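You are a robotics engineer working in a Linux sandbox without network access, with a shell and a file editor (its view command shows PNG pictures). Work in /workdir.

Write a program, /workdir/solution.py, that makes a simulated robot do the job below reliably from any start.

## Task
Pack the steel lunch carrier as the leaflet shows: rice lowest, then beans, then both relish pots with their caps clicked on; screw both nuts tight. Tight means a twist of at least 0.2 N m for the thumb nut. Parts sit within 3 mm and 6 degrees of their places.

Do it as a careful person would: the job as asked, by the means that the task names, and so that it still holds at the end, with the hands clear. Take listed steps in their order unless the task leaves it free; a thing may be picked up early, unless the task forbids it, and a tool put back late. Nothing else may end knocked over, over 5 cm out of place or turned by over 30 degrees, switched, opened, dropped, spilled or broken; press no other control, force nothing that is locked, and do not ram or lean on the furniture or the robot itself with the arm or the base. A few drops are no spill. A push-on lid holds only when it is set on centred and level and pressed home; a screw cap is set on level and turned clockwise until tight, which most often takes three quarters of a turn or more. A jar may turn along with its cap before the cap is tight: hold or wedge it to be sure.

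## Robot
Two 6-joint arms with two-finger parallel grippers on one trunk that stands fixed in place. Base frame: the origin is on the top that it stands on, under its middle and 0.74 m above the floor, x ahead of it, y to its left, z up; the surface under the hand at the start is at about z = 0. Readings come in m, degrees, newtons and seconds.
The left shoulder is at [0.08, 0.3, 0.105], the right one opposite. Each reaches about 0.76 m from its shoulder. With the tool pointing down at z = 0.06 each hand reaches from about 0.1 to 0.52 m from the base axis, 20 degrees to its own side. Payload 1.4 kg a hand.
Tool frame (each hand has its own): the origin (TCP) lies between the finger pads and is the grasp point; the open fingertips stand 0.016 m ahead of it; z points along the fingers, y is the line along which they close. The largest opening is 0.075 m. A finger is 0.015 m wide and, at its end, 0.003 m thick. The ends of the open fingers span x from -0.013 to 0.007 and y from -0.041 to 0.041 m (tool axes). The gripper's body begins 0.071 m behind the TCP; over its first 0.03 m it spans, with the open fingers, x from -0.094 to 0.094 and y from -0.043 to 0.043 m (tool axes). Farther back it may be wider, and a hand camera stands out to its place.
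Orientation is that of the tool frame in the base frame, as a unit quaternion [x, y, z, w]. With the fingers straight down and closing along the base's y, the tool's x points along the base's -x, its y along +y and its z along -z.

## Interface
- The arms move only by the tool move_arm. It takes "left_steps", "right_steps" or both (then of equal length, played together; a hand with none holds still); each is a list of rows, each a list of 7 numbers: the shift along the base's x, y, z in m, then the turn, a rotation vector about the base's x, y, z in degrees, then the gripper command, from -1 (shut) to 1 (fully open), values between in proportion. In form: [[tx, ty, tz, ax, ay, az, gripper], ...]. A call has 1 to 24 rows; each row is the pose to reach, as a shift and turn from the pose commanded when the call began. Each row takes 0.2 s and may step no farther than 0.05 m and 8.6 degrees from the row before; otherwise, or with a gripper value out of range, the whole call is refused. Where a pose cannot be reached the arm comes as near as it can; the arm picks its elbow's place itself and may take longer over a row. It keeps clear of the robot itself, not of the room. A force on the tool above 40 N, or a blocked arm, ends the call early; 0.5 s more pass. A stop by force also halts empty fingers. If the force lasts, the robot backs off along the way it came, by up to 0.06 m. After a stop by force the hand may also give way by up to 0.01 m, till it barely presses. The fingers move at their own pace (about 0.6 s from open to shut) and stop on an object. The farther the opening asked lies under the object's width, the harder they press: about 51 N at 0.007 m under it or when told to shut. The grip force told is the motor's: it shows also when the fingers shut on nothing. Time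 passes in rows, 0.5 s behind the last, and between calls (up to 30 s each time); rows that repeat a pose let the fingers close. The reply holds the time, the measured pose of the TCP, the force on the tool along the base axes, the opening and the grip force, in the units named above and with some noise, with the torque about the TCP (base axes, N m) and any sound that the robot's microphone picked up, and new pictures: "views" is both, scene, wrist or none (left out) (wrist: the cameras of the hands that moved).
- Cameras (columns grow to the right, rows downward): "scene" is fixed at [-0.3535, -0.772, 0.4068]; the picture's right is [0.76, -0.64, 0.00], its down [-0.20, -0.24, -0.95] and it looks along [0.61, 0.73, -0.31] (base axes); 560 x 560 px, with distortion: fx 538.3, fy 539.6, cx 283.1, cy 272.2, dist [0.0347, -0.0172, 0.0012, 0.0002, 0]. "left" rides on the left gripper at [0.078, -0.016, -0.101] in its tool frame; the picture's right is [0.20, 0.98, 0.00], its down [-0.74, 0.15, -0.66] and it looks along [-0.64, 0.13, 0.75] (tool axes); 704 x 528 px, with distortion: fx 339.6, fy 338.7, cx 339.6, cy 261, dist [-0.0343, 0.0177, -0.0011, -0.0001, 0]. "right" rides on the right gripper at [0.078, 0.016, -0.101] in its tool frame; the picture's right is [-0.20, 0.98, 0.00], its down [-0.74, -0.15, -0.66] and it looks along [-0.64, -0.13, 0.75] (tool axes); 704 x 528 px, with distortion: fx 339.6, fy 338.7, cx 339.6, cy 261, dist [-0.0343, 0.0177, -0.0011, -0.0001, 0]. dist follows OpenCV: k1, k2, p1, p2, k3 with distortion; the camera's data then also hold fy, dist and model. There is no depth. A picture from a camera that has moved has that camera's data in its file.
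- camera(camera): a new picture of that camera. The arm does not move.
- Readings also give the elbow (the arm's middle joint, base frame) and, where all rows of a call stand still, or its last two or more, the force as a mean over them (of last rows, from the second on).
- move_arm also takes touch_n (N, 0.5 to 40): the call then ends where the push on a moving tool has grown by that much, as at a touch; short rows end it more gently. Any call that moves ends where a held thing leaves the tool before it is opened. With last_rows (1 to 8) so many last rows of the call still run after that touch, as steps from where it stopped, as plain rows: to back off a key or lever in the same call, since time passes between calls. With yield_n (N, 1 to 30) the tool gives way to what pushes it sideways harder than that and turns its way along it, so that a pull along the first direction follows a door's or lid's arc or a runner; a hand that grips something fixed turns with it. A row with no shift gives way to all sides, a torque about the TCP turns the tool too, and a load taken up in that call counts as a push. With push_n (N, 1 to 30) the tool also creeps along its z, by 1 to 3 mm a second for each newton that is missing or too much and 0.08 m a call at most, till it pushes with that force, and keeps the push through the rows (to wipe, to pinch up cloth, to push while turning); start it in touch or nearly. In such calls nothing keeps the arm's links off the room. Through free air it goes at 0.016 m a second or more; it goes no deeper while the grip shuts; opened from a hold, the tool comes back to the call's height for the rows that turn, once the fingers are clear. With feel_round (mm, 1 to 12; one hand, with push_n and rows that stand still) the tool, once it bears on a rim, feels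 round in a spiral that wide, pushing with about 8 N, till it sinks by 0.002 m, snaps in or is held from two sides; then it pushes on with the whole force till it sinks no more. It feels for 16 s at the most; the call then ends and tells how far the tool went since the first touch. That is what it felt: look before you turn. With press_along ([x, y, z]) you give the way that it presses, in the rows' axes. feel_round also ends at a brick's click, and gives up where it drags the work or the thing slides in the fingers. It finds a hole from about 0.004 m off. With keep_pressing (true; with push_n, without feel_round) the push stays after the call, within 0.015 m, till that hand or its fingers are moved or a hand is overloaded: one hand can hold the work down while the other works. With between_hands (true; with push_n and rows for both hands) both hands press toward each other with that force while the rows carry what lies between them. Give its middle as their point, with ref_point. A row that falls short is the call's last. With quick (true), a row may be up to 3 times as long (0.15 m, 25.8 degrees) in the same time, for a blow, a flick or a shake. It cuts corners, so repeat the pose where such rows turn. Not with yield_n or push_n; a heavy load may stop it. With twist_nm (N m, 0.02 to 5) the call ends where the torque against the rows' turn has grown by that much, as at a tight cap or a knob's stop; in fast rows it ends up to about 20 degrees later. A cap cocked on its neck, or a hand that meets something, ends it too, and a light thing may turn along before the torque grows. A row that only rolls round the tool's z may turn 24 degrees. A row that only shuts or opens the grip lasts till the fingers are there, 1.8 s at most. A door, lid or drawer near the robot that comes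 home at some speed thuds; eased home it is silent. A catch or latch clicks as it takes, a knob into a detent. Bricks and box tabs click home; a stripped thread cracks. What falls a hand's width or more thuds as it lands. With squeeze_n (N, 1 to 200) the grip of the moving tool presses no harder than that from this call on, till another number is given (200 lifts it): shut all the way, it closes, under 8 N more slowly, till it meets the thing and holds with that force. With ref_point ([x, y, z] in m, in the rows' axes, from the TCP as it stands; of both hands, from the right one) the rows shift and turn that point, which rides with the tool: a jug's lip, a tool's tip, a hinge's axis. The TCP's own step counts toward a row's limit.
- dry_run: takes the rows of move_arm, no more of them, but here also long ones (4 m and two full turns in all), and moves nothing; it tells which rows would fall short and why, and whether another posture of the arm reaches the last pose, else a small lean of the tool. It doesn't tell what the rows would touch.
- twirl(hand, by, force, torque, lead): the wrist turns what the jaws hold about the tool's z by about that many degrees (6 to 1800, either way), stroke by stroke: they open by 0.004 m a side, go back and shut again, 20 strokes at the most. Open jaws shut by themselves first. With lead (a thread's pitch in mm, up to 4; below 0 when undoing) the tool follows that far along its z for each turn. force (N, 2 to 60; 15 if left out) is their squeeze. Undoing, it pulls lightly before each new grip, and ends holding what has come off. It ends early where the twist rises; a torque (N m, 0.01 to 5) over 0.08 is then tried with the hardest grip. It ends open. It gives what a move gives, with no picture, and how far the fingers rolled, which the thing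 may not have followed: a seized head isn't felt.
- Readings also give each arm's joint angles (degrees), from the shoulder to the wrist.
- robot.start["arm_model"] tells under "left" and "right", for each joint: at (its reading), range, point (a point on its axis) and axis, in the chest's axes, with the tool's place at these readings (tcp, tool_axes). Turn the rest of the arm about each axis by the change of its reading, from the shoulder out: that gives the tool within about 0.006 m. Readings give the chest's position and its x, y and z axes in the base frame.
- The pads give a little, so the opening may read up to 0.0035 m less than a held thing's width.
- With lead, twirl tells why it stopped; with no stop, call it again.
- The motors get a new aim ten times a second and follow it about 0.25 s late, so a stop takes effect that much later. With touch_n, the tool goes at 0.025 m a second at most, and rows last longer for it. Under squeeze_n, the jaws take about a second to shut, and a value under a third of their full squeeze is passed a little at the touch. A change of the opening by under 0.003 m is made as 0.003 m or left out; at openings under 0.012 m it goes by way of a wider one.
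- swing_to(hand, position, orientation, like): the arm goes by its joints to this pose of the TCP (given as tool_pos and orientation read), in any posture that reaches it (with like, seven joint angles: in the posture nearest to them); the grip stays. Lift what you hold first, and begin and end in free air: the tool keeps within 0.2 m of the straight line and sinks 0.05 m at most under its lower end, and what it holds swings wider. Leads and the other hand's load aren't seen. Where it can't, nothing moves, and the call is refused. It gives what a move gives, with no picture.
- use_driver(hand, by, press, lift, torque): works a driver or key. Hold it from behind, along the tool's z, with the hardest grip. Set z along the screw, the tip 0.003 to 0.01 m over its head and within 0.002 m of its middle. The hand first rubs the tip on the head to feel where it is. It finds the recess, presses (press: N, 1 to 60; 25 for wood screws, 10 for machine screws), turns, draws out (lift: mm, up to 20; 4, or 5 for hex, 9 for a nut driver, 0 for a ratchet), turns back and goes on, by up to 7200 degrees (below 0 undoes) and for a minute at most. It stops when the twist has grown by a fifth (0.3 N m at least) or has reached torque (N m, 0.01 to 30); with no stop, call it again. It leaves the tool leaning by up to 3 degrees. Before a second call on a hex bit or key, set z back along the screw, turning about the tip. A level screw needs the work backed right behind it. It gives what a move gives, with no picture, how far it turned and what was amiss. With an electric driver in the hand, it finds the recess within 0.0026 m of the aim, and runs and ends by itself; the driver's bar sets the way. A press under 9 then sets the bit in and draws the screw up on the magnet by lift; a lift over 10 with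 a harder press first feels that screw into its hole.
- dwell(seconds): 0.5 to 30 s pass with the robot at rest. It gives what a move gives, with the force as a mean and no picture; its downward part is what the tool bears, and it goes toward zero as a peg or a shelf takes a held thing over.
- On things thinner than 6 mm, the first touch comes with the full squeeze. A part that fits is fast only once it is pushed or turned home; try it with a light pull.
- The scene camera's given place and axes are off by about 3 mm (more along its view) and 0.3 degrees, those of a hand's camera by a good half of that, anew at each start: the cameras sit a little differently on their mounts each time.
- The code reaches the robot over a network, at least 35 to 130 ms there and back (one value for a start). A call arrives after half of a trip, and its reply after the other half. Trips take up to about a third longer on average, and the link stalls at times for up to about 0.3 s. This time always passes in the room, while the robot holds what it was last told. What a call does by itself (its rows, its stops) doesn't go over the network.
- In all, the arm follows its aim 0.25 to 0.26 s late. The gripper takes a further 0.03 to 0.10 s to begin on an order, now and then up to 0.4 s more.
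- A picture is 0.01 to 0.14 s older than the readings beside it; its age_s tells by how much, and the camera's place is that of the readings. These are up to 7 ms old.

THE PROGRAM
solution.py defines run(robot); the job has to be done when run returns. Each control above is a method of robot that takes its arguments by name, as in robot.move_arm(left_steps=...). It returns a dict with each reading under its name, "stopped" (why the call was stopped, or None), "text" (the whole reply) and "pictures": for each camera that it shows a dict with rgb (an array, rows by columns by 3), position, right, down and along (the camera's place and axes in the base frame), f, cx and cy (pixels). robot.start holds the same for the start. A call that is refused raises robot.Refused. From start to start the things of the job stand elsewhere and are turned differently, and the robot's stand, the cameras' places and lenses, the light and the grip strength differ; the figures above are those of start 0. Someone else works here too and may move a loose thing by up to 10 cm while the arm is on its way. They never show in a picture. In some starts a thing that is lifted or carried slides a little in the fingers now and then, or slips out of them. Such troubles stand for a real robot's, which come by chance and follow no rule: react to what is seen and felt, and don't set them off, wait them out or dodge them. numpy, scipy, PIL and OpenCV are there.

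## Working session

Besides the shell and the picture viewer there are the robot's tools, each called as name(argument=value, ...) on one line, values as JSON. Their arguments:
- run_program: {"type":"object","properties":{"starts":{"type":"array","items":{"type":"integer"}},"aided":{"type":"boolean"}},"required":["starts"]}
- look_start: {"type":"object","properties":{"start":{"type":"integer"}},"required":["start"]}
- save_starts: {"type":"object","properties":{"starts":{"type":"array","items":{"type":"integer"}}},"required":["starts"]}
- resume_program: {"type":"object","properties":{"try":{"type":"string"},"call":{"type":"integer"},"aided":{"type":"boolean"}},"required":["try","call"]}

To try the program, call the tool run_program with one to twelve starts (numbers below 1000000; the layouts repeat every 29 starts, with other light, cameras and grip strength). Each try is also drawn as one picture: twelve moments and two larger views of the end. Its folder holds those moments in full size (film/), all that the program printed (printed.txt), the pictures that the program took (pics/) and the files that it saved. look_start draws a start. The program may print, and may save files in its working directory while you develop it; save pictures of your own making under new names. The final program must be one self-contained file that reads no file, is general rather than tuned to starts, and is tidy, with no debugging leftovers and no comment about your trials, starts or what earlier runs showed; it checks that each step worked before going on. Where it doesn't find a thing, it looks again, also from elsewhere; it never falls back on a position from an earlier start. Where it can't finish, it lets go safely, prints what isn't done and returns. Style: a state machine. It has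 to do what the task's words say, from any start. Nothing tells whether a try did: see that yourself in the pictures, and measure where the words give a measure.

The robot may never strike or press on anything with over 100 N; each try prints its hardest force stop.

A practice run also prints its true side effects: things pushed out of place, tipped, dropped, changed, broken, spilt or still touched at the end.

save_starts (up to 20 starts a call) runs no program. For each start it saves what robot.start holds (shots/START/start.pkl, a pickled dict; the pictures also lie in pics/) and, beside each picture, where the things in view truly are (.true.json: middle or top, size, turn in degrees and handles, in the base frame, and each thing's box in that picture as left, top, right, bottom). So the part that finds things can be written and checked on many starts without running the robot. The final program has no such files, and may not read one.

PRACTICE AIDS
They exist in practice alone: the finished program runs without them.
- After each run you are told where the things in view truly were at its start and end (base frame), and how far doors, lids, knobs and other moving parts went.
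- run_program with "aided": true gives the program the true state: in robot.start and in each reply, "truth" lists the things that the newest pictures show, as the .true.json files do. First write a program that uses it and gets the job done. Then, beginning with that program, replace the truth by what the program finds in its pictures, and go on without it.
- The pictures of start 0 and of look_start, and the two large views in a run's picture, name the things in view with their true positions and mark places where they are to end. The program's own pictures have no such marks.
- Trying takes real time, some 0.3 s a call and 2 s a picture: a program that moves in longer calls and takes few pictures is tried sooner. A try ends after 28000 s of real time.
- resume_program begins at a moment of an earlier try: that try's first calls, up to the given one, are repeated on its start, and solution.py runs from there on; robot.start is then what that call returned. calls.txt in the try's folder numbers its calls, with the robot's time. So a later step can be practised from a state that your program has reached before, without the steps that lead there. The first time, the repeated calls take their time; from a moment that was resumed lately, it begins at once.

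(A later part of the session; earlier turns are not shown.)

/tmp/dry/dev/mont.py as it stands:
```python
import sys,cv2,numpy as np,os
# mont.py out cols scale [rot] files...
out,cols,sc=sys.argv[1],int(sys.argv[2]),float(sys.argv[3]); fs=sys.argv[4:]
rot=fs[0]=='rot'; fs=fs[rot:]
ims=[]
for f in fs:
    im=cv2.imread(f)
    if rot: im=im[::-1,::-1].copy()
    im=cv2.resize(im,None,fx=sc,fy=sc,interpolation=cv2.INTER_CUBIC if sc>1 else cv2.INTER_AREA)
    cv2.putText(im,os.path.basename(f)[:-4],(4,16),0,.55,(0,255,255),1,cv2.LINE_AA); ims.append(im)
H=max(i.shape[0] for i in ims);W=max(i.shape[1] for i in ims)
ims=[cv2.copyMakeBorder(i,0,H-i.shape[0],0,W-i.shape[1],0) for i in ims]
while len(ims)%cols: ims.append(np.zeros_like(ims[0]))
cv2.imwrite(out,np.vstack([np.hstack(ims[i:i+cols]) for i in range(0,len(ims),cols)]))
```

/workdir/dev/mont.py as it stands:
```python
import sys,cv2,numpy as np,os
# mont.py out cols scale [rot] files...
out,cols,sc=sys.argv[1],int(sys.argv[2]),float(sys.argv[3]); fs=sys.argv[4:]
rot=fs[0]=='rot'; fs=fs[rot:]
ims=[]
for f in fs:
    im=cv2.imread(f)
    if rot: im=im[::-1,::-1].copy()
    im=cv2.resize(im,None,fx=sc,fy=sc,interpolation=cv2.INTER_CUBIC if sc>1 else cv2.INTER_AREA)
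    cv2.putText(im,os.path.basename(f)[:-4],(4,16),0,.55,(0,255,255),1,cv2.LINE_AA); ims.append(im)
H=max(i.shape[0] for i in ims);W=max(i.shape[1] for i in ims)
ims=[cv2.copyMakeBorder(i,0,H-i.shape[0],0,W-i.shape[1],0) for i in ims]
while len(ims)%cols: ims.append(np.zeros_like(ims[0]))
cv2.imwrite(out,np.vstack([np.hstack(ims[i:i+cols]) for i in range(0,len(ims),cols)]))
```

```bash
cd /workdir; awk '$1>=500 && $1<=645' runs/067_start147/calls.txt | awk '{printf "%s:%s:%s ", $1,$2,substr($4,1,4)} END{print ""}'; ls runs/067_start147/pics | grep png | sort -n | tail -40 | tr '\n' ' '; cat dev/index.py; cat dev/auto.py; cat dev/x15.py; cat dev/rec.py; cat dev/build.sh dev/final.sh
```

```text
500:928.1:move 501:929.9:move 502:939.4:move 503:940.2:move 504:941.4:move 505:942.4:move 506:947.8:move 507:948.6:move 508:950.0:move 509:958.7:move 510:959.5:move 511:960.7:move 512:961.7:move 513:967.1:move 514:967.9:move 515:969.4:move 516:975.6:move 517:976.4:move 518:977.4:move 519:982.9:move 520:983.7:move 521:985.1:move 522:991.8:move 523:992.6:move 524:993.8:move 525:999.2:move 526:1000.0:move 527:1001.2:move 528:1008.8:move 529:1009.6:move 530:1010.8:move 531:1016.2:move 532:1017.1:move 533:1018.5:move 534:1024.8:move 535:1025.6:move 536:1026.8:move 537:1032.3:move 538:1033.2:move 539:1034.5:move 540:1041.2:move 541:1042.0:move 542:1043.5:move 543:1048.9:move 544:1049.7:move 545:1051.1:move 546:1058.1:move 547:1058.9:move 548:1059.9:move 549:1065.4:move 550:1066.2:move 551:1067.6:move 552:1074.2:move 553:1075.0:move 554:1076.2:move 555:1081.7:move 556:1082.5:move 557:1084.0:move 558:1090.6:move 559:1091.4:move 560:1092.6:move 561:1098.0:move 562:1098.8:move 563:1100.2:move 564:1107.3:move 565:1108.1:move 566:1109.1:move 567:1114.5:move 568:1115.3:move 569:1116.7:move 570:1124.2:move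 571:1125.0:move 572:1126.2:move 573:1131.7:move 574:1132.5:move 575:1133.9:move 576:1140.1:move 577:1140.9:move 578:1142.1:move 579:1147.5:move 580:1148.3:move 581:1149.6:move 582:1156.2:move 583:1157.1:move 584:1158.1:move 585:1163.5:move 586:1164.3:move 587:1165.7:move 588:1172.4:move 589:1173.2:move 590:1174.4:move 591:1175.4:move 592:1176.9:move 593:1178.0:dwel 594:1178.0:came 595:1184.1:move 596:1185.2:dwel 597:1185.4:came 598:1187.3:move 599:1188.7:move 600:1189.7:move 601:1191.2:move 602:1192.6:move 603:1194.0:move 604:1195.4:move 605:1196.9:move 606:1198.3:move 607:1199.7:move 608:1201.1:move 609:1202.5:move 610:1203.9:move 611:1205.3:move 612:1206.8:move 613:1208.2:move 614:1209.6:move 615:1211.0:move 616:1212.4:move 617:1213.8:move 618:1215.2:move 619:1216.7:move 620:1218.1:move 621:1219.5:move 622:1220.9:move 623:1222.3:move 624:1223.7:move 625:1225.1:move 626:1226.7:move 627:1228.2:move 628:1229.6:move 629:1231.0:move 630:1232.4:move 631:1233.8:move 632:1235.2:move 633:1236.7:move 634:1238.0:move 635:1243.5:move 636:1244.3:move 637:1245.5:move 638:1246.9:move 639:1248.3:move 640:1249.7:move 641:1251.2:move 642:1252.6:move 643:1254.0:move 644:1255.4:move 645:1256.8:move 
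300_right.png 304_right.png 309_right.png 313_right.png 329_right.png 333_right.png 343_right.png 346_right.png 363_right.png 367_left.png 373_left.png 377_left.png 380_left.png 388_left.png 393_right.png 398_right.png 401_right.png 404_right.png 418_right.png 423_right.png 429_right.png 433_right.png 536_right.png 541_right.png 546_right.png 550_right.png 650_right.png 653_right.png 817_right.png 820_right.png 823_right.png 827_right.png 830_right.png 833_right.png 836_right.png 839_right.png 842_right.png 845_right.png 848_right.png 851_right.png # index.py prefix... : which state belongs to which reply
import pickle,glob,re,sys,os,json
ix=json.load(open('index.json')) if os.path.exists('index.json') else []
for p in sys.argv[1:]:
  for d in sorted(glob.glob(f'/workdir/runs/{p}*')):
    R=[];f=open(d+'/rec.pkl','rb')
    try:
        while True: R.append(pickle.load(f))
    except EOFError: pass
    log=open(d+'/log.txt').read()
    if '> survey_all 0' not in log: continue
    for s,n in re.findall(r'== state (\w+) at call (\d+)',log):
        ix.append((float(open(d+'/calls.txt').read().split('\n')[int(n)-1].split()[1]),os.path.basename(d),s,int(n)))
json.dump(ix,open('index.json','w'))
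def auto(robot):
    import json
    r=Rec(robot); t=robot.start.get('time_s'); ix=json.load(open('/workdir/dev/index.json'))
    _,run_,s,n=min(ix,key=lambda e:abs((e[0] or 0)-t)); say('resume',run_,s,n,t,_)
    W=revive(r,run_,s)
    for a in (W.left,W.right): a.__dict__.setdefault('hold_quality',1.)
    return r,W,int(s[1:])
def run(robot):
    r,W,k=auto(robot)
    W.steps=W.steps[:k+1]
    Packer.finish=lambda W: None
    W.run(W.next_step)


# ---- dev recorder
import pickle, time, os, sys
np.set_printoptions(precision=2,suppress=True,linewidth=220)
D6=vec(1,1,1,1/DEG,1/DEG,1/DEG)
FH=open('log.txt','w')
def say(*a): print(*[round(float(x),2) if isinstance(x,(float,np.floating)) else x for x in a],file=FH,flush=True)
def strip(d):
    d=dict(d); d['pictures']={k:{a:b for a,b in p.items() if a!='rgb'} for k,p in d.get('pictures',{}).items()}; return d
class Rec:
    def __init__(s,robot):
        s.r=robot; s.start=robot.start; s.Refused=robot.Refused; s.n=0; s.f=open('rec.pkl','wb'); pickle.dump(('start',{},strip(robot.start)),s.f); s.t0=time.time(); s.truth={}; s.last=robot.start; s.note(robot.start)
    def note(s,d):
        if d.get('truth'): s.truth=d['truth']
    def __getattr__(s,name):
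        if name.startswith('__'): raise AttributeError(name)
        def call(**kw):
            s.n+=1
            d=getattr(s.r,name)(**kw); pickle.dump((name,kw,strip(d)),s.f); s.f.flush(); s.note(d); s.last=d
            extra={k:v for k,v in d.items() if k not in ('text','pictures','truth','time_s','stopped','taken') and 'joints allow' not in k and not k.startswith(('left_','right_','chest'))}
            if extra or d.get('stopped'): say('  #',s.n,name,d.get('stopped') or extra)
            return d
        return call
def cal(a): return a.side,a.chain.calibration[:6]/DEG,a.chain.calibration[6:9]
import copyreg, io
class _P(pickle.Pickler):
    def persistent_id(s,o):
        if isinstance(o,Rec): return 'robot'
        if isinstance(o,Part): return 'part:'+o.name
        if isinstance(o,np.ndarray) and o.ndim>=2 and o.shape[0]==528: return 'none'
        if isinstance(o,type) and o.__name__ in globals() and globals()[o.__name__] is o and o.__module__==Rec.__module__: return 'cls:'+o.__name__
def dump(obj,r,name):
    with open(f'state_{name}.pkl','wb') as f: _P(f).dump((obj,r.n))
    say('== state',name,'at call',r.n)
def load(r,run,name):
    import glob
    class U(pickle.Unpickler):
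        def persistent_load(s,k):
            if k=='robot': return r
            if k=='none': return None
            if k.startswith('cls:'): return globals()[k[4:]]
            return next((p for p in globals().values() if isinstance(p,Part) and p.name==k[5:]),None)
    obj,r.n=U(open(glob.glob(f'/workdir/runs/{run}*/state_{name}.pkl')[0],'rb')).load(); return obj
def drawn(v,things,name,sc=1.5):
    im=cv2.resize((255*np.clip(v.image[:,:,::-1]*.8,0,1)**.75).astype(np.uint8),None,fx=sc,fy=sc,interpolation=cv2.INTER_CUBIC)
    for t in things:
        P,off,n,w=v.measure(t.outline,t.pose,3)
        for u,o,ww in zip(v.project(P),off,w): cv2.circle(im,tuple(((u+.5)*sc*16-8).astype(int)),16,(0,255,0) if ww>.5 and abs(o)<.7 else (0,255,255) if ww>.3 and abs(o)<1.5 else (255,0,255),-1,cv2.LINE_AA,4)
    cv2.imwrite(name+'.jpg',im[::-1,::-1].copy(),[1,92])
def force(a): return vec(*a.reply[a.side+'_contact_force'])
def tru(r,name): return [(t['centre'],t['yaw'],t['tilt'],t['foot_top_z']) for t in r.truth if name in t['name']]
def checkpoint(W): dump(W,W.arm.robot,'s%d'%sum(s.done for s in W.steps)); say('clock',time.time()-W.robot.t0,'cpu',time.process_time(),'sim',W.robot.last.get('time_s'))
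def chance(view,thing):
    def sup(T):
        _,o,_,w=view.measure(thing.outline,T,3); return (w*(abs(o)<1)).sum()/max(len(o),1),len(o)
    a,n=sup(thing.pose); return 'n=%d on=%.2f off=%.2f'%(n,a,np.mean([sup(shifted(thing.pose,d))[0] for d in ((6,0,0),(-6,0,0),(0,6,0),(0,-6,0))]))
KEYS={'lid':'lid','relish pot':'relish pot','cap':'cap','thumb nut':'nut','carrying bar':'bar','spoon':'spoon','fork':'fork'}
def truth(W,thing):
    tr=W.arm.robot.truth; fr=[t for t in tr if 'frame' in t['name']]
    if fr: W.__dict__['_fr']=upright(vec(*fr[0]['centre'][:2],0)*1000,fr[0]['yaw'])@pose((0,-14.1,0))
    if '_fr' not in W.__dict__: return ''
    rel=place(inverse(W.frame.pose),thing.at); k=KEYS.get(thing.part.name,thing.part.name)
    c=[(place(inverse(W._fr),vec(*t['centre'][:2],t['foot_top_z'][0])*1000),t) for t in tr if t['name'].endswith(k) or k in t['name'] and k!='relish pot']
    if not c: return ''
    p,t=min(c,key=lambda x:norm(x[0]-rel)); return 'TRUE',p.round(1),round(wrap(t['yaw']-yaw_of(W._fr),thing.part.period or 360)),t['tilt']
def revive(r,run,name):
    W=load(r,run,name); W.robot=r; W.__dict__.setdefault('shift',np.zeros(3)); W.__dict__.setdefault('fixtures',np.zeros((0,4)))
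    for a in (W.left,W.right): a.__dict__.setdefault('heard',''); a.__dict__.setdefault('widths',(0,0))
    for t in W.things: t.outline=t.part.outline; t.__dict__.setdefault('pivot',np.eye(4))
    W.__dict__.setdefault('idle_twists',[]); W.__dict__.setdefault('strays',[]); W.__dict__.setdefault('regrips',0)
    F=W.frame.pose; G=tidy_pose(F[:3,3],F[:3,:3])
    for t in W.packed: T=G@np.linalg.inv(F)@t.pose; t.pose=tidy_pose(T[:3,3],T[:3,:3])
    new=leaflet(); old={b.name:b for b in W.steps}
    for a in new:
        if a.name in old: a.thing,a.done=old[a.name].thing,old[a.name].done
    W.steps=new; return W
#!/bin/bash
# build.sh [dev files...]: solution.py from the sources, then any dev files
cd /workdir/dev; cat src/*.py "$@" > ../solution.py; python3 -m py_compile ../solution.py && wc -l ../solution.py
#!/bin/bash
cd /workdir/dev; (cat head.txt; cat src/*.py | grep -v '#D$'; cat tail.txt) > ${1:-../solution.py}; python3 -m py_compile ${1:-../solution.py} && wc -l ${1:-../solution.py}
```

```bash
cd /workdir/dev; cat src/i_packer.py
```

```text
# ---------------------------------------------------------------- the job

@dataclass(eq=False)
class Step:
    """One part to pack, at a spot on what an earlier step packed (or on the frame).

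    It begins to fit in at the height entry above its spot, with the points given by tips,
    and is brought there at the height over. A step that tightens names the step that set its nut on.
    """

    name: str
    side: str
    part: Part
    spot: tuple
    entry: float = 0.0
    over: float = 0.0
    on: "Step" = None
    tips: tuple = ((0, 0, 0),)
    tightens: "Step" = None
    thing: Thing = None
    done: bool = False


def leaflet():
    """The steps in the leaflet's order. One nut alone would lever the bar up, so both are run down before either is tightened."""
    def tin(part, level):
        z = PLATE_TOP + level * TIER
        return Step(part.name, "left", part, (0, 0, z), ROD_TOP - EAR_BOTTOM - z, ROD_TOP + 15 - z,
                    tips=[(side * ROD_X, 0, EAR_BOTTOM) for side in SIDES])

    def lid(step):
        over = max(ROD_TOP + 15 - step.spot[2] - LID_SEAT, 30)
        return Step(f"lid of the {step.name}", "left", LID, (0, 0, LID_SEAT), 9, over, step)

    rice, beans, relish = (tin(part, level) for level, part in enumerate(TINS))
    places = dict(zip(("left", "right"), SIDES))
    pots = [Step(f"{name} relish pot", "right", POT, (side * SEAT_X, 0, SEAT_TOP), 3, 55, relish)
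            for name, side in places.items()]
    caps = [Step(f"cap of the {pot.name}", "right", CAP, (0, 0, CAP_SEAT), 7, 38, pot) for pot in pots]
    bar = Step(BAR.name, "right", BAR, (0, 0, BAR_SEAT), ROD_TOP - BAR_SEAT, 33, tips=[(side * ROD_X, 0, 0) for side in SIDES])
    nuts = [Step(f"{name} thumb nut", "right", NUT, (side * ROD_X, 0, THREAD_START), 7, 21) for name, side in places.items()]
    twists = [Step(f"{word} of the {nut.name}", "right", NUT, (*nut.spot[:2], NUT_SEAT), tightens=nut)
              for word in ("tightening", "second tightening") for nut in nuts[::-1]]
    cutlery = [Step(part.name, "right", part, (side * SOCKET_X, SOCKET_Y, PLATE_TOP), SOCKET_TOP - PLATE_TOP, 70)
               for part, side in zip(CUTLERY, SIDES)]
    return [rice, lid(rice), beans, lid(beans), relish, *pots, *caps, lid(relish), bar, *nuts, *twists, *cutlery]


class Packer(Hands):
    """The state machine: each state does its part, checks it, and returns the next state."""

    RESTS = {"left": ((250, 290, 170), -10, 10), "right": ((240, -330, 195), -10, 15)}
    MOST_TROUBLES = 20
    SIDESTEPS = [(0, 0, 0)] * 2 + [rotation(Z * angle * DEG) @ X * 1.6 for angle in (0, 120, 240, 180, 300, 60)]
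    NUT_GAP, NUDGE, HOLD_DOWN, TIGHT = 1.0, 4.0, 10.0, 0.35

    def __init__(self, robot):
        super().__init__(robot)
        self.robot, self.steps, self.step, self.arm = robot, leaflet(), None, self.right
        self.hand = self.gripped = self.origin = self.spot = np.eye(4)
        self.aside = self.arc = None
        self.troubles, self.jams, self.regrips, self.failed, self.idle_twists = 0, 0, 0, [], []

    def run(self, state):
        while state:
            say('>', state.__name__, self.robot.n)  #D
            try:
                state = state()
            except Exception as trouble:
                say(__import__('traceback').format_exc()) if not isinstance(trouble, Trouble) else 0  #D
                state = self.recover(trouble, state)

    def recover(self, trouble, state):
        """The state that mends a trouble; a refused call or a fit that breaks down counts as one."""
        print(f"{self.step.name if self.step else 'survey'}: {trouble}")
        say('TROUBLE', trouble, self.robot.n)  #D
        self.troubles += 1
        if state in (self.give_up, self.finish):
            return self.finish if state == self.give_up else self.report
        if self.troubles > self.MOST_TROUBLES or state == self.look_round:
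            return self.give_up
        if state == self.seek:
            return self.look_round
        if state == self.seek_carrier and not isinstance(trouble, Lost):
            return self.carry if self.arm.load else self.start_over
        if self.step is None:
            return self.survey_all
        mends = {Lost: self.seek, Strayed: self.seek_stray, CarrierLost: self.seek_carrier, Stuck: self.back_off}
        if type(trouble) in mends:
            return mends[type(trouble)]
        if state in (self.pick, self.grasp_nut) and not self.arm.load:
            self.failed.append(self.step.thing.pose @ self.hand)
        if state in (self.carry, self.put_aside, self.stand_up):
            self.failed.append(self.origin @ self.hand)
        return self.start_over

    # ---- helpers

    @property
    def base(self):
        return self.step.on.thing if self.step.on else self.frame

    @property
    def seat(self):
        """The pose at which the step's thing is to end."""
        return self.base.pose @ self.spot

    def goal(self, height=0.0):
        """The hand's pose with the load this high above its seat; after a jam, a little to one side."""
        sidestep = self.SIDESTEPS[self.jams % len(self.SIDESTEPS)]
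        return shifted(self.seat, Z * height + sidestep) @ inverse(self.arm.hold)

    def misses(self, height):
        return self.arm.miss(self.goal(height), place(self.arm.hold, self.step.tips))

    @property
    def standoff(self):
        """How high the load is above its seat."""
        return self.misses(0)[:, 2].mean()

    def near_seat(self, *but):
        """The obstacles round the step's seat."""
        return self.obstacles(*but, {CAP: self.base, NUT: self.frame}.get(self.step.part))

    def at_seat(self, thing, within=12):
        return norm((thing.at - self.seat[:3, 3])[:2]) < within

    def sits(self, thing):
        standoff = (place(thing.pose, self.step.tips) - place(self.seat, self.step.tips))[:, 2].max()
        turn = norm(between(self.seat, thing.pose)[3:])
        return self.at_seat(thing, 3) and standoff < (1.5 if thing.part is NUT else 3) and turn < 6 * DEG

    def check_hold(self):
        """One picture tells poorly how a small round part has slid, so that is gripped anew; each time more is put up with."""
        slide = between(self.gripped, self.arm.hold) / (1 + self.regrips / 2)
        unseen = self.step.part is not POT and self.arm.hold_quality < 0.35 / (1 + self.regrips)
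        if self.step.part in (POT, CAP, NUT) and (unseen or norm(slide[:3]) > 1.8 or norm(slide[3:]) > 2.5 * DEG):
            self.regrips += 1
            raise Trouble(f"the {self.step.part.name} has slid in the fingers")

    def rest(self, arm):
        self.go(arm, arm.leaned(hand_pose(*self.RESTS[arm.side])))

    def see_packed(self):
        """Whether the step's thing shows at or just above its seat."""
        thing, fits = self.step.thing, []
        last = thing.pose
        thing.pose, thing.outline = self.seat, thing.part.outline
        view = self.see_carrier(self.arm, self.base)
        if thing.part in (NUT, *CUTLERY):
            seated, astray = leeway(0.7, 1, 1, 3), leeway(1, 4, 4, 4)
        else:
            seated, astray = leeway(1.5, 1, 1, 0.3), leeway(4, 4, 4, 4)
        for height, spread, bonus in ((0, seated, 0.12), (0, astray, 0), (6, astray, 0)):
            thing.expect(raised(self.seat, height), spread)
            quality = fit_alone(view, thing, self.NEARING[1:])
            fits.append(((quality + bonus) * (bonus > 0 or thing.at[2] > self.seat[2, 3] - 1.5), thing.pose))
        quality, thing.pose = max(fits, key=lambda option: option[0])
        if thing.part in TINS:
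            thing.pose, _ = by_its_ears(view, thing.pose)
        say('  PLACED', self.step.name, [round(float(q), 2) for q, _ in fits], between(self.seat, thing.pose) * D6, truth(self, thing)); drawn(view, [thing], f'q{self.robot.n}')  #D
        if quality < 0.4:
            thing.pose = last
        return quality >= 0.4

    # ---- states: the survey and the choice of a step

    def survey_all(self):
        self.forget(self.troubles)
        self.survey_board()
        self.survey_frame(self.left)
        self.rest(self.left)
        self.go(self.right, self.right.leaned(hand_pose((380, -290, 190), 0, 15)))
        self.survey_tray()
        self.survey_frame(self.right)
        return self.next_step

    def next_step(self):
        checkpoint(self)  #D
        step = next((step for step in self.steps if not step.done), None)
        if step is None:
            return self.finish
        say('=====', step.name)  #D
        self.step, self.spot = step, pose(step.spot)
        self.troubles, self.jams, self.regrips, self.failed = 0, 0, 0, []
        if step.tightens:
            step.thing = step.tightens.thing
        return self.start_over

    def start_over(self):
        """Get the step's arm ready with an empty hand, and the other one out of its way."""
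        arm = getattr(self, self.step.side)
        if arm is not self.arm:
            self.rest(self.arm)
        self.arm = arm
        if arm.load:
            return self.release if self.at_seat(arm.load) and self.standoff < 4 else self.put_back
        return self.grasp_nut if self.step.part is NUT and self.step.thing in self.packed else self.choose

    # ---- states: taking a thing

    def choose(self):
        """Choose the thing and the grip; a thing that cannot be gripped well where it stands is moved first."""
        step, arm = self.step, self.arm
        things = [step.thing] if step.thing else [t for t in self.things if t.part in forms(step.part) and t not in self.packed]
        things.sort(key=lambda thing: norm(thing.at - self.seat[:3, 3]))
        part = things[0].part
        if part in TOPPLED.values():
            hands = GRIPS[part].hands()
        else:
            hands = suited_hands(arm, part, self.seat, self.near_seat(*things), (0, min(step.entry + 15, step.over)))
        nearest_first = sorted(things, key=lambda thing: norm(thing.at - arm.chain.foot))
        ways = [(things, hands)] + [([thing], spare_hands(part)) for thing in nearest_first if hands and part not in CUTLERY]
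        for least, (choice, poses) in itertools.product((2.5, -2), ways):
            with contextlib.suppress(Trouble):
                thing, hand = first_grasp(arm, choice, poses, self.obstacles, self.failed, least)
                self.aside = None if poses is hands else self.free_spot(arm, thing, (hand, hands[0]))
                step.thing, self.hand = thing, hand
                return self.pick
        self.failed.clear()
        raise Trouble(f"the {step.name} cannot be gripped")

    def pick(self):
        arm, thing, grip = self.arm, self.step.thing, GRIPS[self.step.thing.part]
        arm.opening = grip.opening
        self.go(arm, arm.eased(raised(thing.pose @ self.hand, 30)))
        self.see_loose(arm, thing)
        self.take(arm, thing, self.hand)
        self.gripped = arm.hold
        if self.at_seat(thing):
            self.lift(arm, raised(arm.pose, max(self.seat[2, 3] + self.step.entry + 12 - thing.at[2], 10)))
        else:
            self.origin = thing.pose
            self.lift(arm, drawn_up(arm, thing.part, arm.pose @ arm.hold, inverse(arm.hold), grip.lift))
        self.check_hold()
        if self.aside is not None:
            return self.put_aside
        return self.stand_up if thing.part in TOPPLED.values() else self.carry

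    def put_aside(self):
        self.stand(self.arm, self.aside, self.hand)
        return self.choose

    def stand_up(self):
        """Set a toppled thing down so nearly upright that it falls onto its foot, and see where it is then."""
        hand = self.arm.load.part.righting @ self.hand
        self.stand(self.arm, self.free_spot(self.arm, self.arm.load, [hand]), hand)
        return self.look_round

    def put_back(self):
        """Stand the load where it was taken, or else at a free spot, to grip it anew."""
        arm = self.arm
        if self.at_seat(arm.load):
            self.rise()
        rating, spot = turns(arm, arm.load.part, self.origin, self.hand, self.obstacles(arm.load))[0]
        if arm.load.part not in CUTLERY and (rating <= 0 or tilt_of(spot) > 3):
            spot = self.free_spot(arm, arm.load, [self.hand])
        self.stand(arm, spot, self.hand)
        return self.choose

    # ---- states: setting it in

    def carry(self):
        """Bring the load over its seat, turned the way that suits the arm best."""
        step, arm = self.step, self.arm
        seat, hand, obstacles = self.base.pose @ pose(step.spot), inverse(arm.hold), self.near_seat(step.thing)
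        if step.part is NUT:
            self.arc = widest_arc(arm, seat[:3, 3] + Z * (NUT_SEAT - THREAD_START), hand, obstacles)
            rating, seat = 0, upright(seat[:3, 3], self.arc[0])
        else:
            rating, seat = turns(arm, step.part, seat, hand, obstacles, (0, min(step.entry + 15, step.over)))[0]
        say('  carry', rating)  #D
        if rating < -3:
            raise Trouble(f"the {step.name} has slid in the fingers")
        self.spot = inverse(self.base.pose) @ seat
        self.go(arm, arm.leaned(self.goal(step.over)))
        self.see_carrier(arm, self.base)
        self.check_hold()
        return self.line_up

    def line_up(self):
        """Take a second look where that shows more, and settle just above where the load fits in."""
        step, arm = self.step, self.arm
        if step.part is BAR:
            above = self.goal(step.over)
            aside = 22 * above[:3, 1] * -np.sign(arm.chain.mount[1, 3]) + 20 * np.cross(Z, above[:3, 1])
            arm.move(above, arm.leaned(shifted(above, aside)), step=15)
            self.see_carrier(arm, self.base)
            arm.move(self.goal(step.over - 3), step=12)
        elif step.part in (*TINS, LID):
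            arm.move(self.goal(step.entry + 12), step=15)
            self.see_carrier(arm, self.base)
        arm.move(self.goal(step.entry + 4), step=12)
        arm.settle(self.goal(step.entry + 4), 0.6, place(arm.hold, step.tips), 14)
        say('  set', self.misses(step.entry + 4).ravel())  #D
        if norm(self.misses(step.entry + 4)).max() > 3.5:
            raise Stuck(f"something is in the way of the {step.name}")
        return self.lower

    def lower(self):
        """Let the load down and press it lightly home; the arm's lag tells where it stands on something."""
        step, arm = self.step, self.arm
        arm.heard = ""
        for number, height in enumerate(np.arange(step.entry - 12, 4, -16)):
            arm.move(self.goal(height), step=6 if number else 3, touching=True)
            say('  down', height, self.misses(height).ravel(), force(arm))  #D
            if self.misses(height)[:, 2].mean() > 6:
                raise Stuck(f"the {step.name} does not go in")
        arm.move(self.goal(-2), step=3, touching=True)
        say('  push', self.misses(0).ravel(), force(arm))  #D
        if self.standoff > (3.2 if step.part in (CAP, *CUTLERY) else 2):
            self.feel_in()
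        for push in (4, 8):
            if self.standoff > 1.5:
                arm.press(-Z * push, place(arm.hold, Z * 8))
                say('  push', self.misses(0).ravel(), force(arm))  #D
        say('  down 0', self.misses(0).ravel(), force(arm))  #D
        if self.standoff > (1.8 + self.jams / 4 if step.part is NUT else 3.5):
            raise Stuck(f"the {step.name} does not go home")
        return {CAP: self.press_cap, NUT: self.run_nut_down}.get(step.part, self.release)

    def feel_in(self):
        """Rub the load round a growing spiral, under a light push, until all its tips have sunk in."""
        arm, sunk = self.arm, self.standoff - 2.2 * len(self.step.tips)
        arm.force, arm.force_point = -Z * 2, place(arm.hold, Z * 8)
        for laps in np.arange(0, 3, 1 / 12).reshape(-1, 3):
            middle = self.goal(self.standoff)
            arm.move(*[shifted(middle, rotation(Z * lap * 360 * DEG) @ X * (1.5 + lap)) for lap in laps], touching=True)
            say('  feel', laps[-1], self.misses(0).ravel(), force(arm))  #D
            if self.standoff < max(sunk, 1):
                break

    def rise(self):
        """Draw the load straight up out of its seat."""
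        arm = self.arm
        arm.force = Z * GRIPS[self.step.part].weight
        depth = self.step.entry - self.standoff
        if depth > -5:
            arm.move(raised(arm.pose, max(depth + 2, 0)), arm.leaned(raised(arm.pose, depth + 10), 1), step=8, touching=True)

    def back_off(self):
        self.rise()
        self.jams += 1
        return {2: self.seek_carrier, 0: self.put_back}.get(self.jams % len(self.SIDESTEPS), self.carry)

    def press_cap(self):
        """Press the cap harder and harder until it snaps on."""
        arm = self.arm
        arm.grip(0, squeeze_n=45)
        for push in range(12, 40, 3):
            pressed = arm.press(-Z * push, place(arm.hold, Z * 8))
            say('  press', push, self.misses(0).ravel(), force(arm), arm.width)  #D
            if "snap" in arm.heard or not pressed:
                break
        arm.relax()
        return self.release

    def release(self):
        self.let_go(self.arm)
        if self.step.part in (POT, CAP):
            self.arm.move(self.arm.leaned(raised(self.arm.pose, self.step.over - 20), 1), step=15)
        return self.inspect

    def inspect(self):
        """See that the thing sits in its seat; one that does not is taken up again."""
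        step, arm, thing = self.step, self.arm, self.step.thing
        shows = self.see_packed()
        if not (shows and self.sits(thing)):
            unwound = turned_about(thing.at, Z * 25 * DEG * np.sign(arm.q[5] * arm.chain.axes[0, 2]))
            self.go(arm, arm.leaned(unwound @ raised(arm.pose, 15)))
            if not (self.see_packed() or shows):
                raise Lost(f"the {step.part.name} does not show in its place")
        if step.part is NUT and thing not in self.packed:
            self.packed.append(thing)
        if step.part is CAP and "snap" not in arm.heard:
            raise Trouble(f"the {step.name} has not clicked")
        if step.part is not CAP and not self.sits(thing):
            raise Trouble(f"the {step.part.name} does not sit in its place")
        play = (thing.at - self.seat[:3, 3]) * vec(1, 1, 0) * (step.part in (LID, POT))
        thing.pose = shifted(self.base.pose @ pose(self.spot[:3, 3]), play)
        if thing not in self.packed:
            self.packed.append(thing)
        step.done = True
        return self.next_step

    # ---- states: the nuts

    def grasp_nut(self):
        """Grip a nut that is on its rod, at the beginning of a stroke."""
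        arm, nut = self.arm, self.step.thing
        self.hand = GRIPS[NUT].hands()[len(self.failed) % len(GRIPS[NUT].pitches)]
        self.arc = widest_arc(arm, place(self.frame.pose, (*self.step.spot[:2], NUT_SEAT)), self.hand, self.near_seat(nut))
        arm.opening = GRIPS[NUT].opening
        self.go(arm, arm.leaned(raised(upright(nut.at, self.arc[0]) @ self.hand, 25)))
        view = self.see_carrier(arm, self.frame)
        nut.expect(upright(nut.at, self.arc[0]), leeway(1, 0.5, 0.05, 0.05))
        quality = fit_alone(view, nut, self.NEARING[2:])
        say('  nut', quality, between(nut.expected, nut.pose) * D6, self.arc)  #D
        if quality < 0.8 * NUT.least:
            raise CarrierLost("the nut does not show on its rod")
        self.take(arm, nut, self.hand)
        return self.tighten_nut if self.step.tightens else self.run_nut_down

    def stroke(self, axis, first, last, pace, **options):
        """Swing the hand round a nut's axis, by pace degrees a row; tells whether it ran without a stop by twist."""
        yaws = np.linspace(first, last, int(np.ceil(abs(last - first) / pace)) + 1)[1:]
        hands = [upright(axis, yaw) @ inverse(self.arm.hold) for yaw in (*yaws, last)]
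        ran = self.arm.move(*hands, touching=not self.arm.opening, **options)
        if not ran and "torque" not in (self.arm.reply["stopped"] or ""):
            raise Trouble("the hand was stopped while it turned the nut")
        return ran

    def grip_anew(self, axis, yaw, squeeze):
        self.arm.grip(GRIPS[NUT].opening)
        self.stroke(axis, yaw, self.arc[0], 5.5)
        self.arm.grip(0, squeeze_n=squeeze)

    def run_nut_down(self):
        """Press the nut into its thread, and turn it down to just above the bar, or until a stroke is stopped twice."""
        arm, (first, last) = self.arm, self.arc
        start = min(self.step.thing.at[2] - self.frame.at[2], THREAD_START)
        axis = np.r_[(arm.pose @ arm.hold)[:2, 3], self.frame.at[2] + start]
        degrees = max(start - NUT_SEAT - self.NUT_GAP, 0.1) / THREAD_LEAD * 360
        count = int(np.ceil(degrees / (first - last)))
        last = first - degrees / count
        say('  run down', self.arc, start, count)  #D
        self.spot = pose((*self.step.spot[:2], NUT_SEAT + self.NUT_GAP))
        for number in range(count):
            if number:
                self.grip_anew(axis, last, GRIPS[NUT].squeeze)
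            arm.force = -Z * 3 * (number < 2)
            ran = self.stroke(axis, first, last, 5.5, twist_nm=0.2)
            if not ran:
                reached = last + np.clip(wrap(yaw_of(arm.pose @ arm.hold) - last), 5, first - last)
                ran = self.stroke(axis, reached, last, 3, twist_nm=0.2)
            say('   stroke', number, between(upright(axis, last), arm.pose @ arm.hold) * D6, arm.twist, arm.width) if number % 5 == 0 or not ran else 0  #D
            if not ran:
                break
            self.idle_twists.append(arm.twist)
            if arm.force.any():
                arm.relax()
            axis[2] -= THREAD_LEAD * (first - last) / 360
        return self.release

    def tighten_nut(self):
        """Turn the nut by small steps until it bears the twist beyond the arm's own friction.

        A push on it keeps the carrier from turning along.
        """
        arm, (first, last) = self.arm, self.arc
        axis = np.r_[(arm.pose @ arm.hold)[:2, 3], self.step.thing.at[2]]
        friction = np.clip(np.median(self.idle_twists or [0]), 0.04, 0.2)
        yaws = np.arange(first, last - 1, -self.NUDGE)
        arm.grip(0, squeeze_n=200)
        for _ in range(int(4 * 360 / (first - last))):
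            arm.press(-Z * self.HOLD_DOWN, place(arm.hold, Z * 8))
            for yaw, onward in zip(yaws, yaws[1:]):
                axis[2] = max(axis[2] - THREAD_LEAD * self.NUDGE / 360, self.seat[2, 3])
                ran = self.stroke(axis, yaw, onward, 3, twist_nm=self.TIGHT + 0.1)
                say('   twist', _, yaw, ran, between(upright(axis, onward), arm.pose @ arm.hold) * D6, arm.twist, force(arm))  #D
                if not ran or arm.twist - friction > self.TIGHT:
                    return self.release
            arm.relax()
            self.grip_anew(axis, yaws[-1], 200)
        raise Trouble("the nut does not get tight")

    # ---- states: mending and ending

    def seek(self):
        """The step's thing was moved or has left the fingers; near its seat it may have fallen into it."""
        arm, thing = self.arm, self.step.thing
        thing.outline = thing.part.outline
        if arm.load:
            thing.pose, arm.load, arm.force = arm.pose @ arm.hold, None, np.zeros(3)
            arm.grip(GRIPS[thing.part].opening)
            arm.move(arm.leaned(raised(arm.pose, 25), 1), step=10)
        side = np.sign(arm.chain.foot[1])
        viewpoints = (self.goal(self.step.over + 15), hand_pose(self.frame.at + vec(0, side * 140, 205), -side * 75, 10))
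        for viewpoint in viewpoints if self.at_seat(thing, 60) else ():
            self.go(arm, arm.leaned(viewpoint))
            if self.see_packed():
                return self.inspect
        return self.look_round

    def look_round(self):
        self.find(self.arm, self.step.thing)
        return self.start_over

    def seek_stray(self):
        self.find(self.arm, self.strays[-1])
        return self.start_over

    def seek_carrier(self):
        self.find_carrier(self.arm)
        if self.arm.load:
            return self.carry
        if self.step.thing and self.step.thing not in self.packed:
            self.step.thing.pose = self.seat
        return self.start_over

    def give_up(self):
        """Set down what is in the hand."""
        if self.arm.load:
            if self.step.thing in self.packed or self.at_seat(self.arm.load) and self.standoff < self.step.entry:
                self.let_go(self.arm)
            else:
                self.put_back()
        return self.finish

    def finish(self):
        self.rest(self.arm)
        return self.report

    def report(self):
        missing = [step.name for step in self.steps if not step.done]
        print("Not done: " + ", ".join(missing) if missing else "The lunch carrier is packed.")
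        say('END', missing)  #D
```

```bash
cd /workdir/dev; P=../runs/067_start147/pics; python3 mont.py /tmp/m.png 3 0.7 $P/550_right.png $P/650_right.png $P/653_right.png $P/817_right.png $P/820_right.png $P/823_right.png $P/827_right.png $P/830_right.png $P/833_right.png; echo ok
```

```text
ok
```

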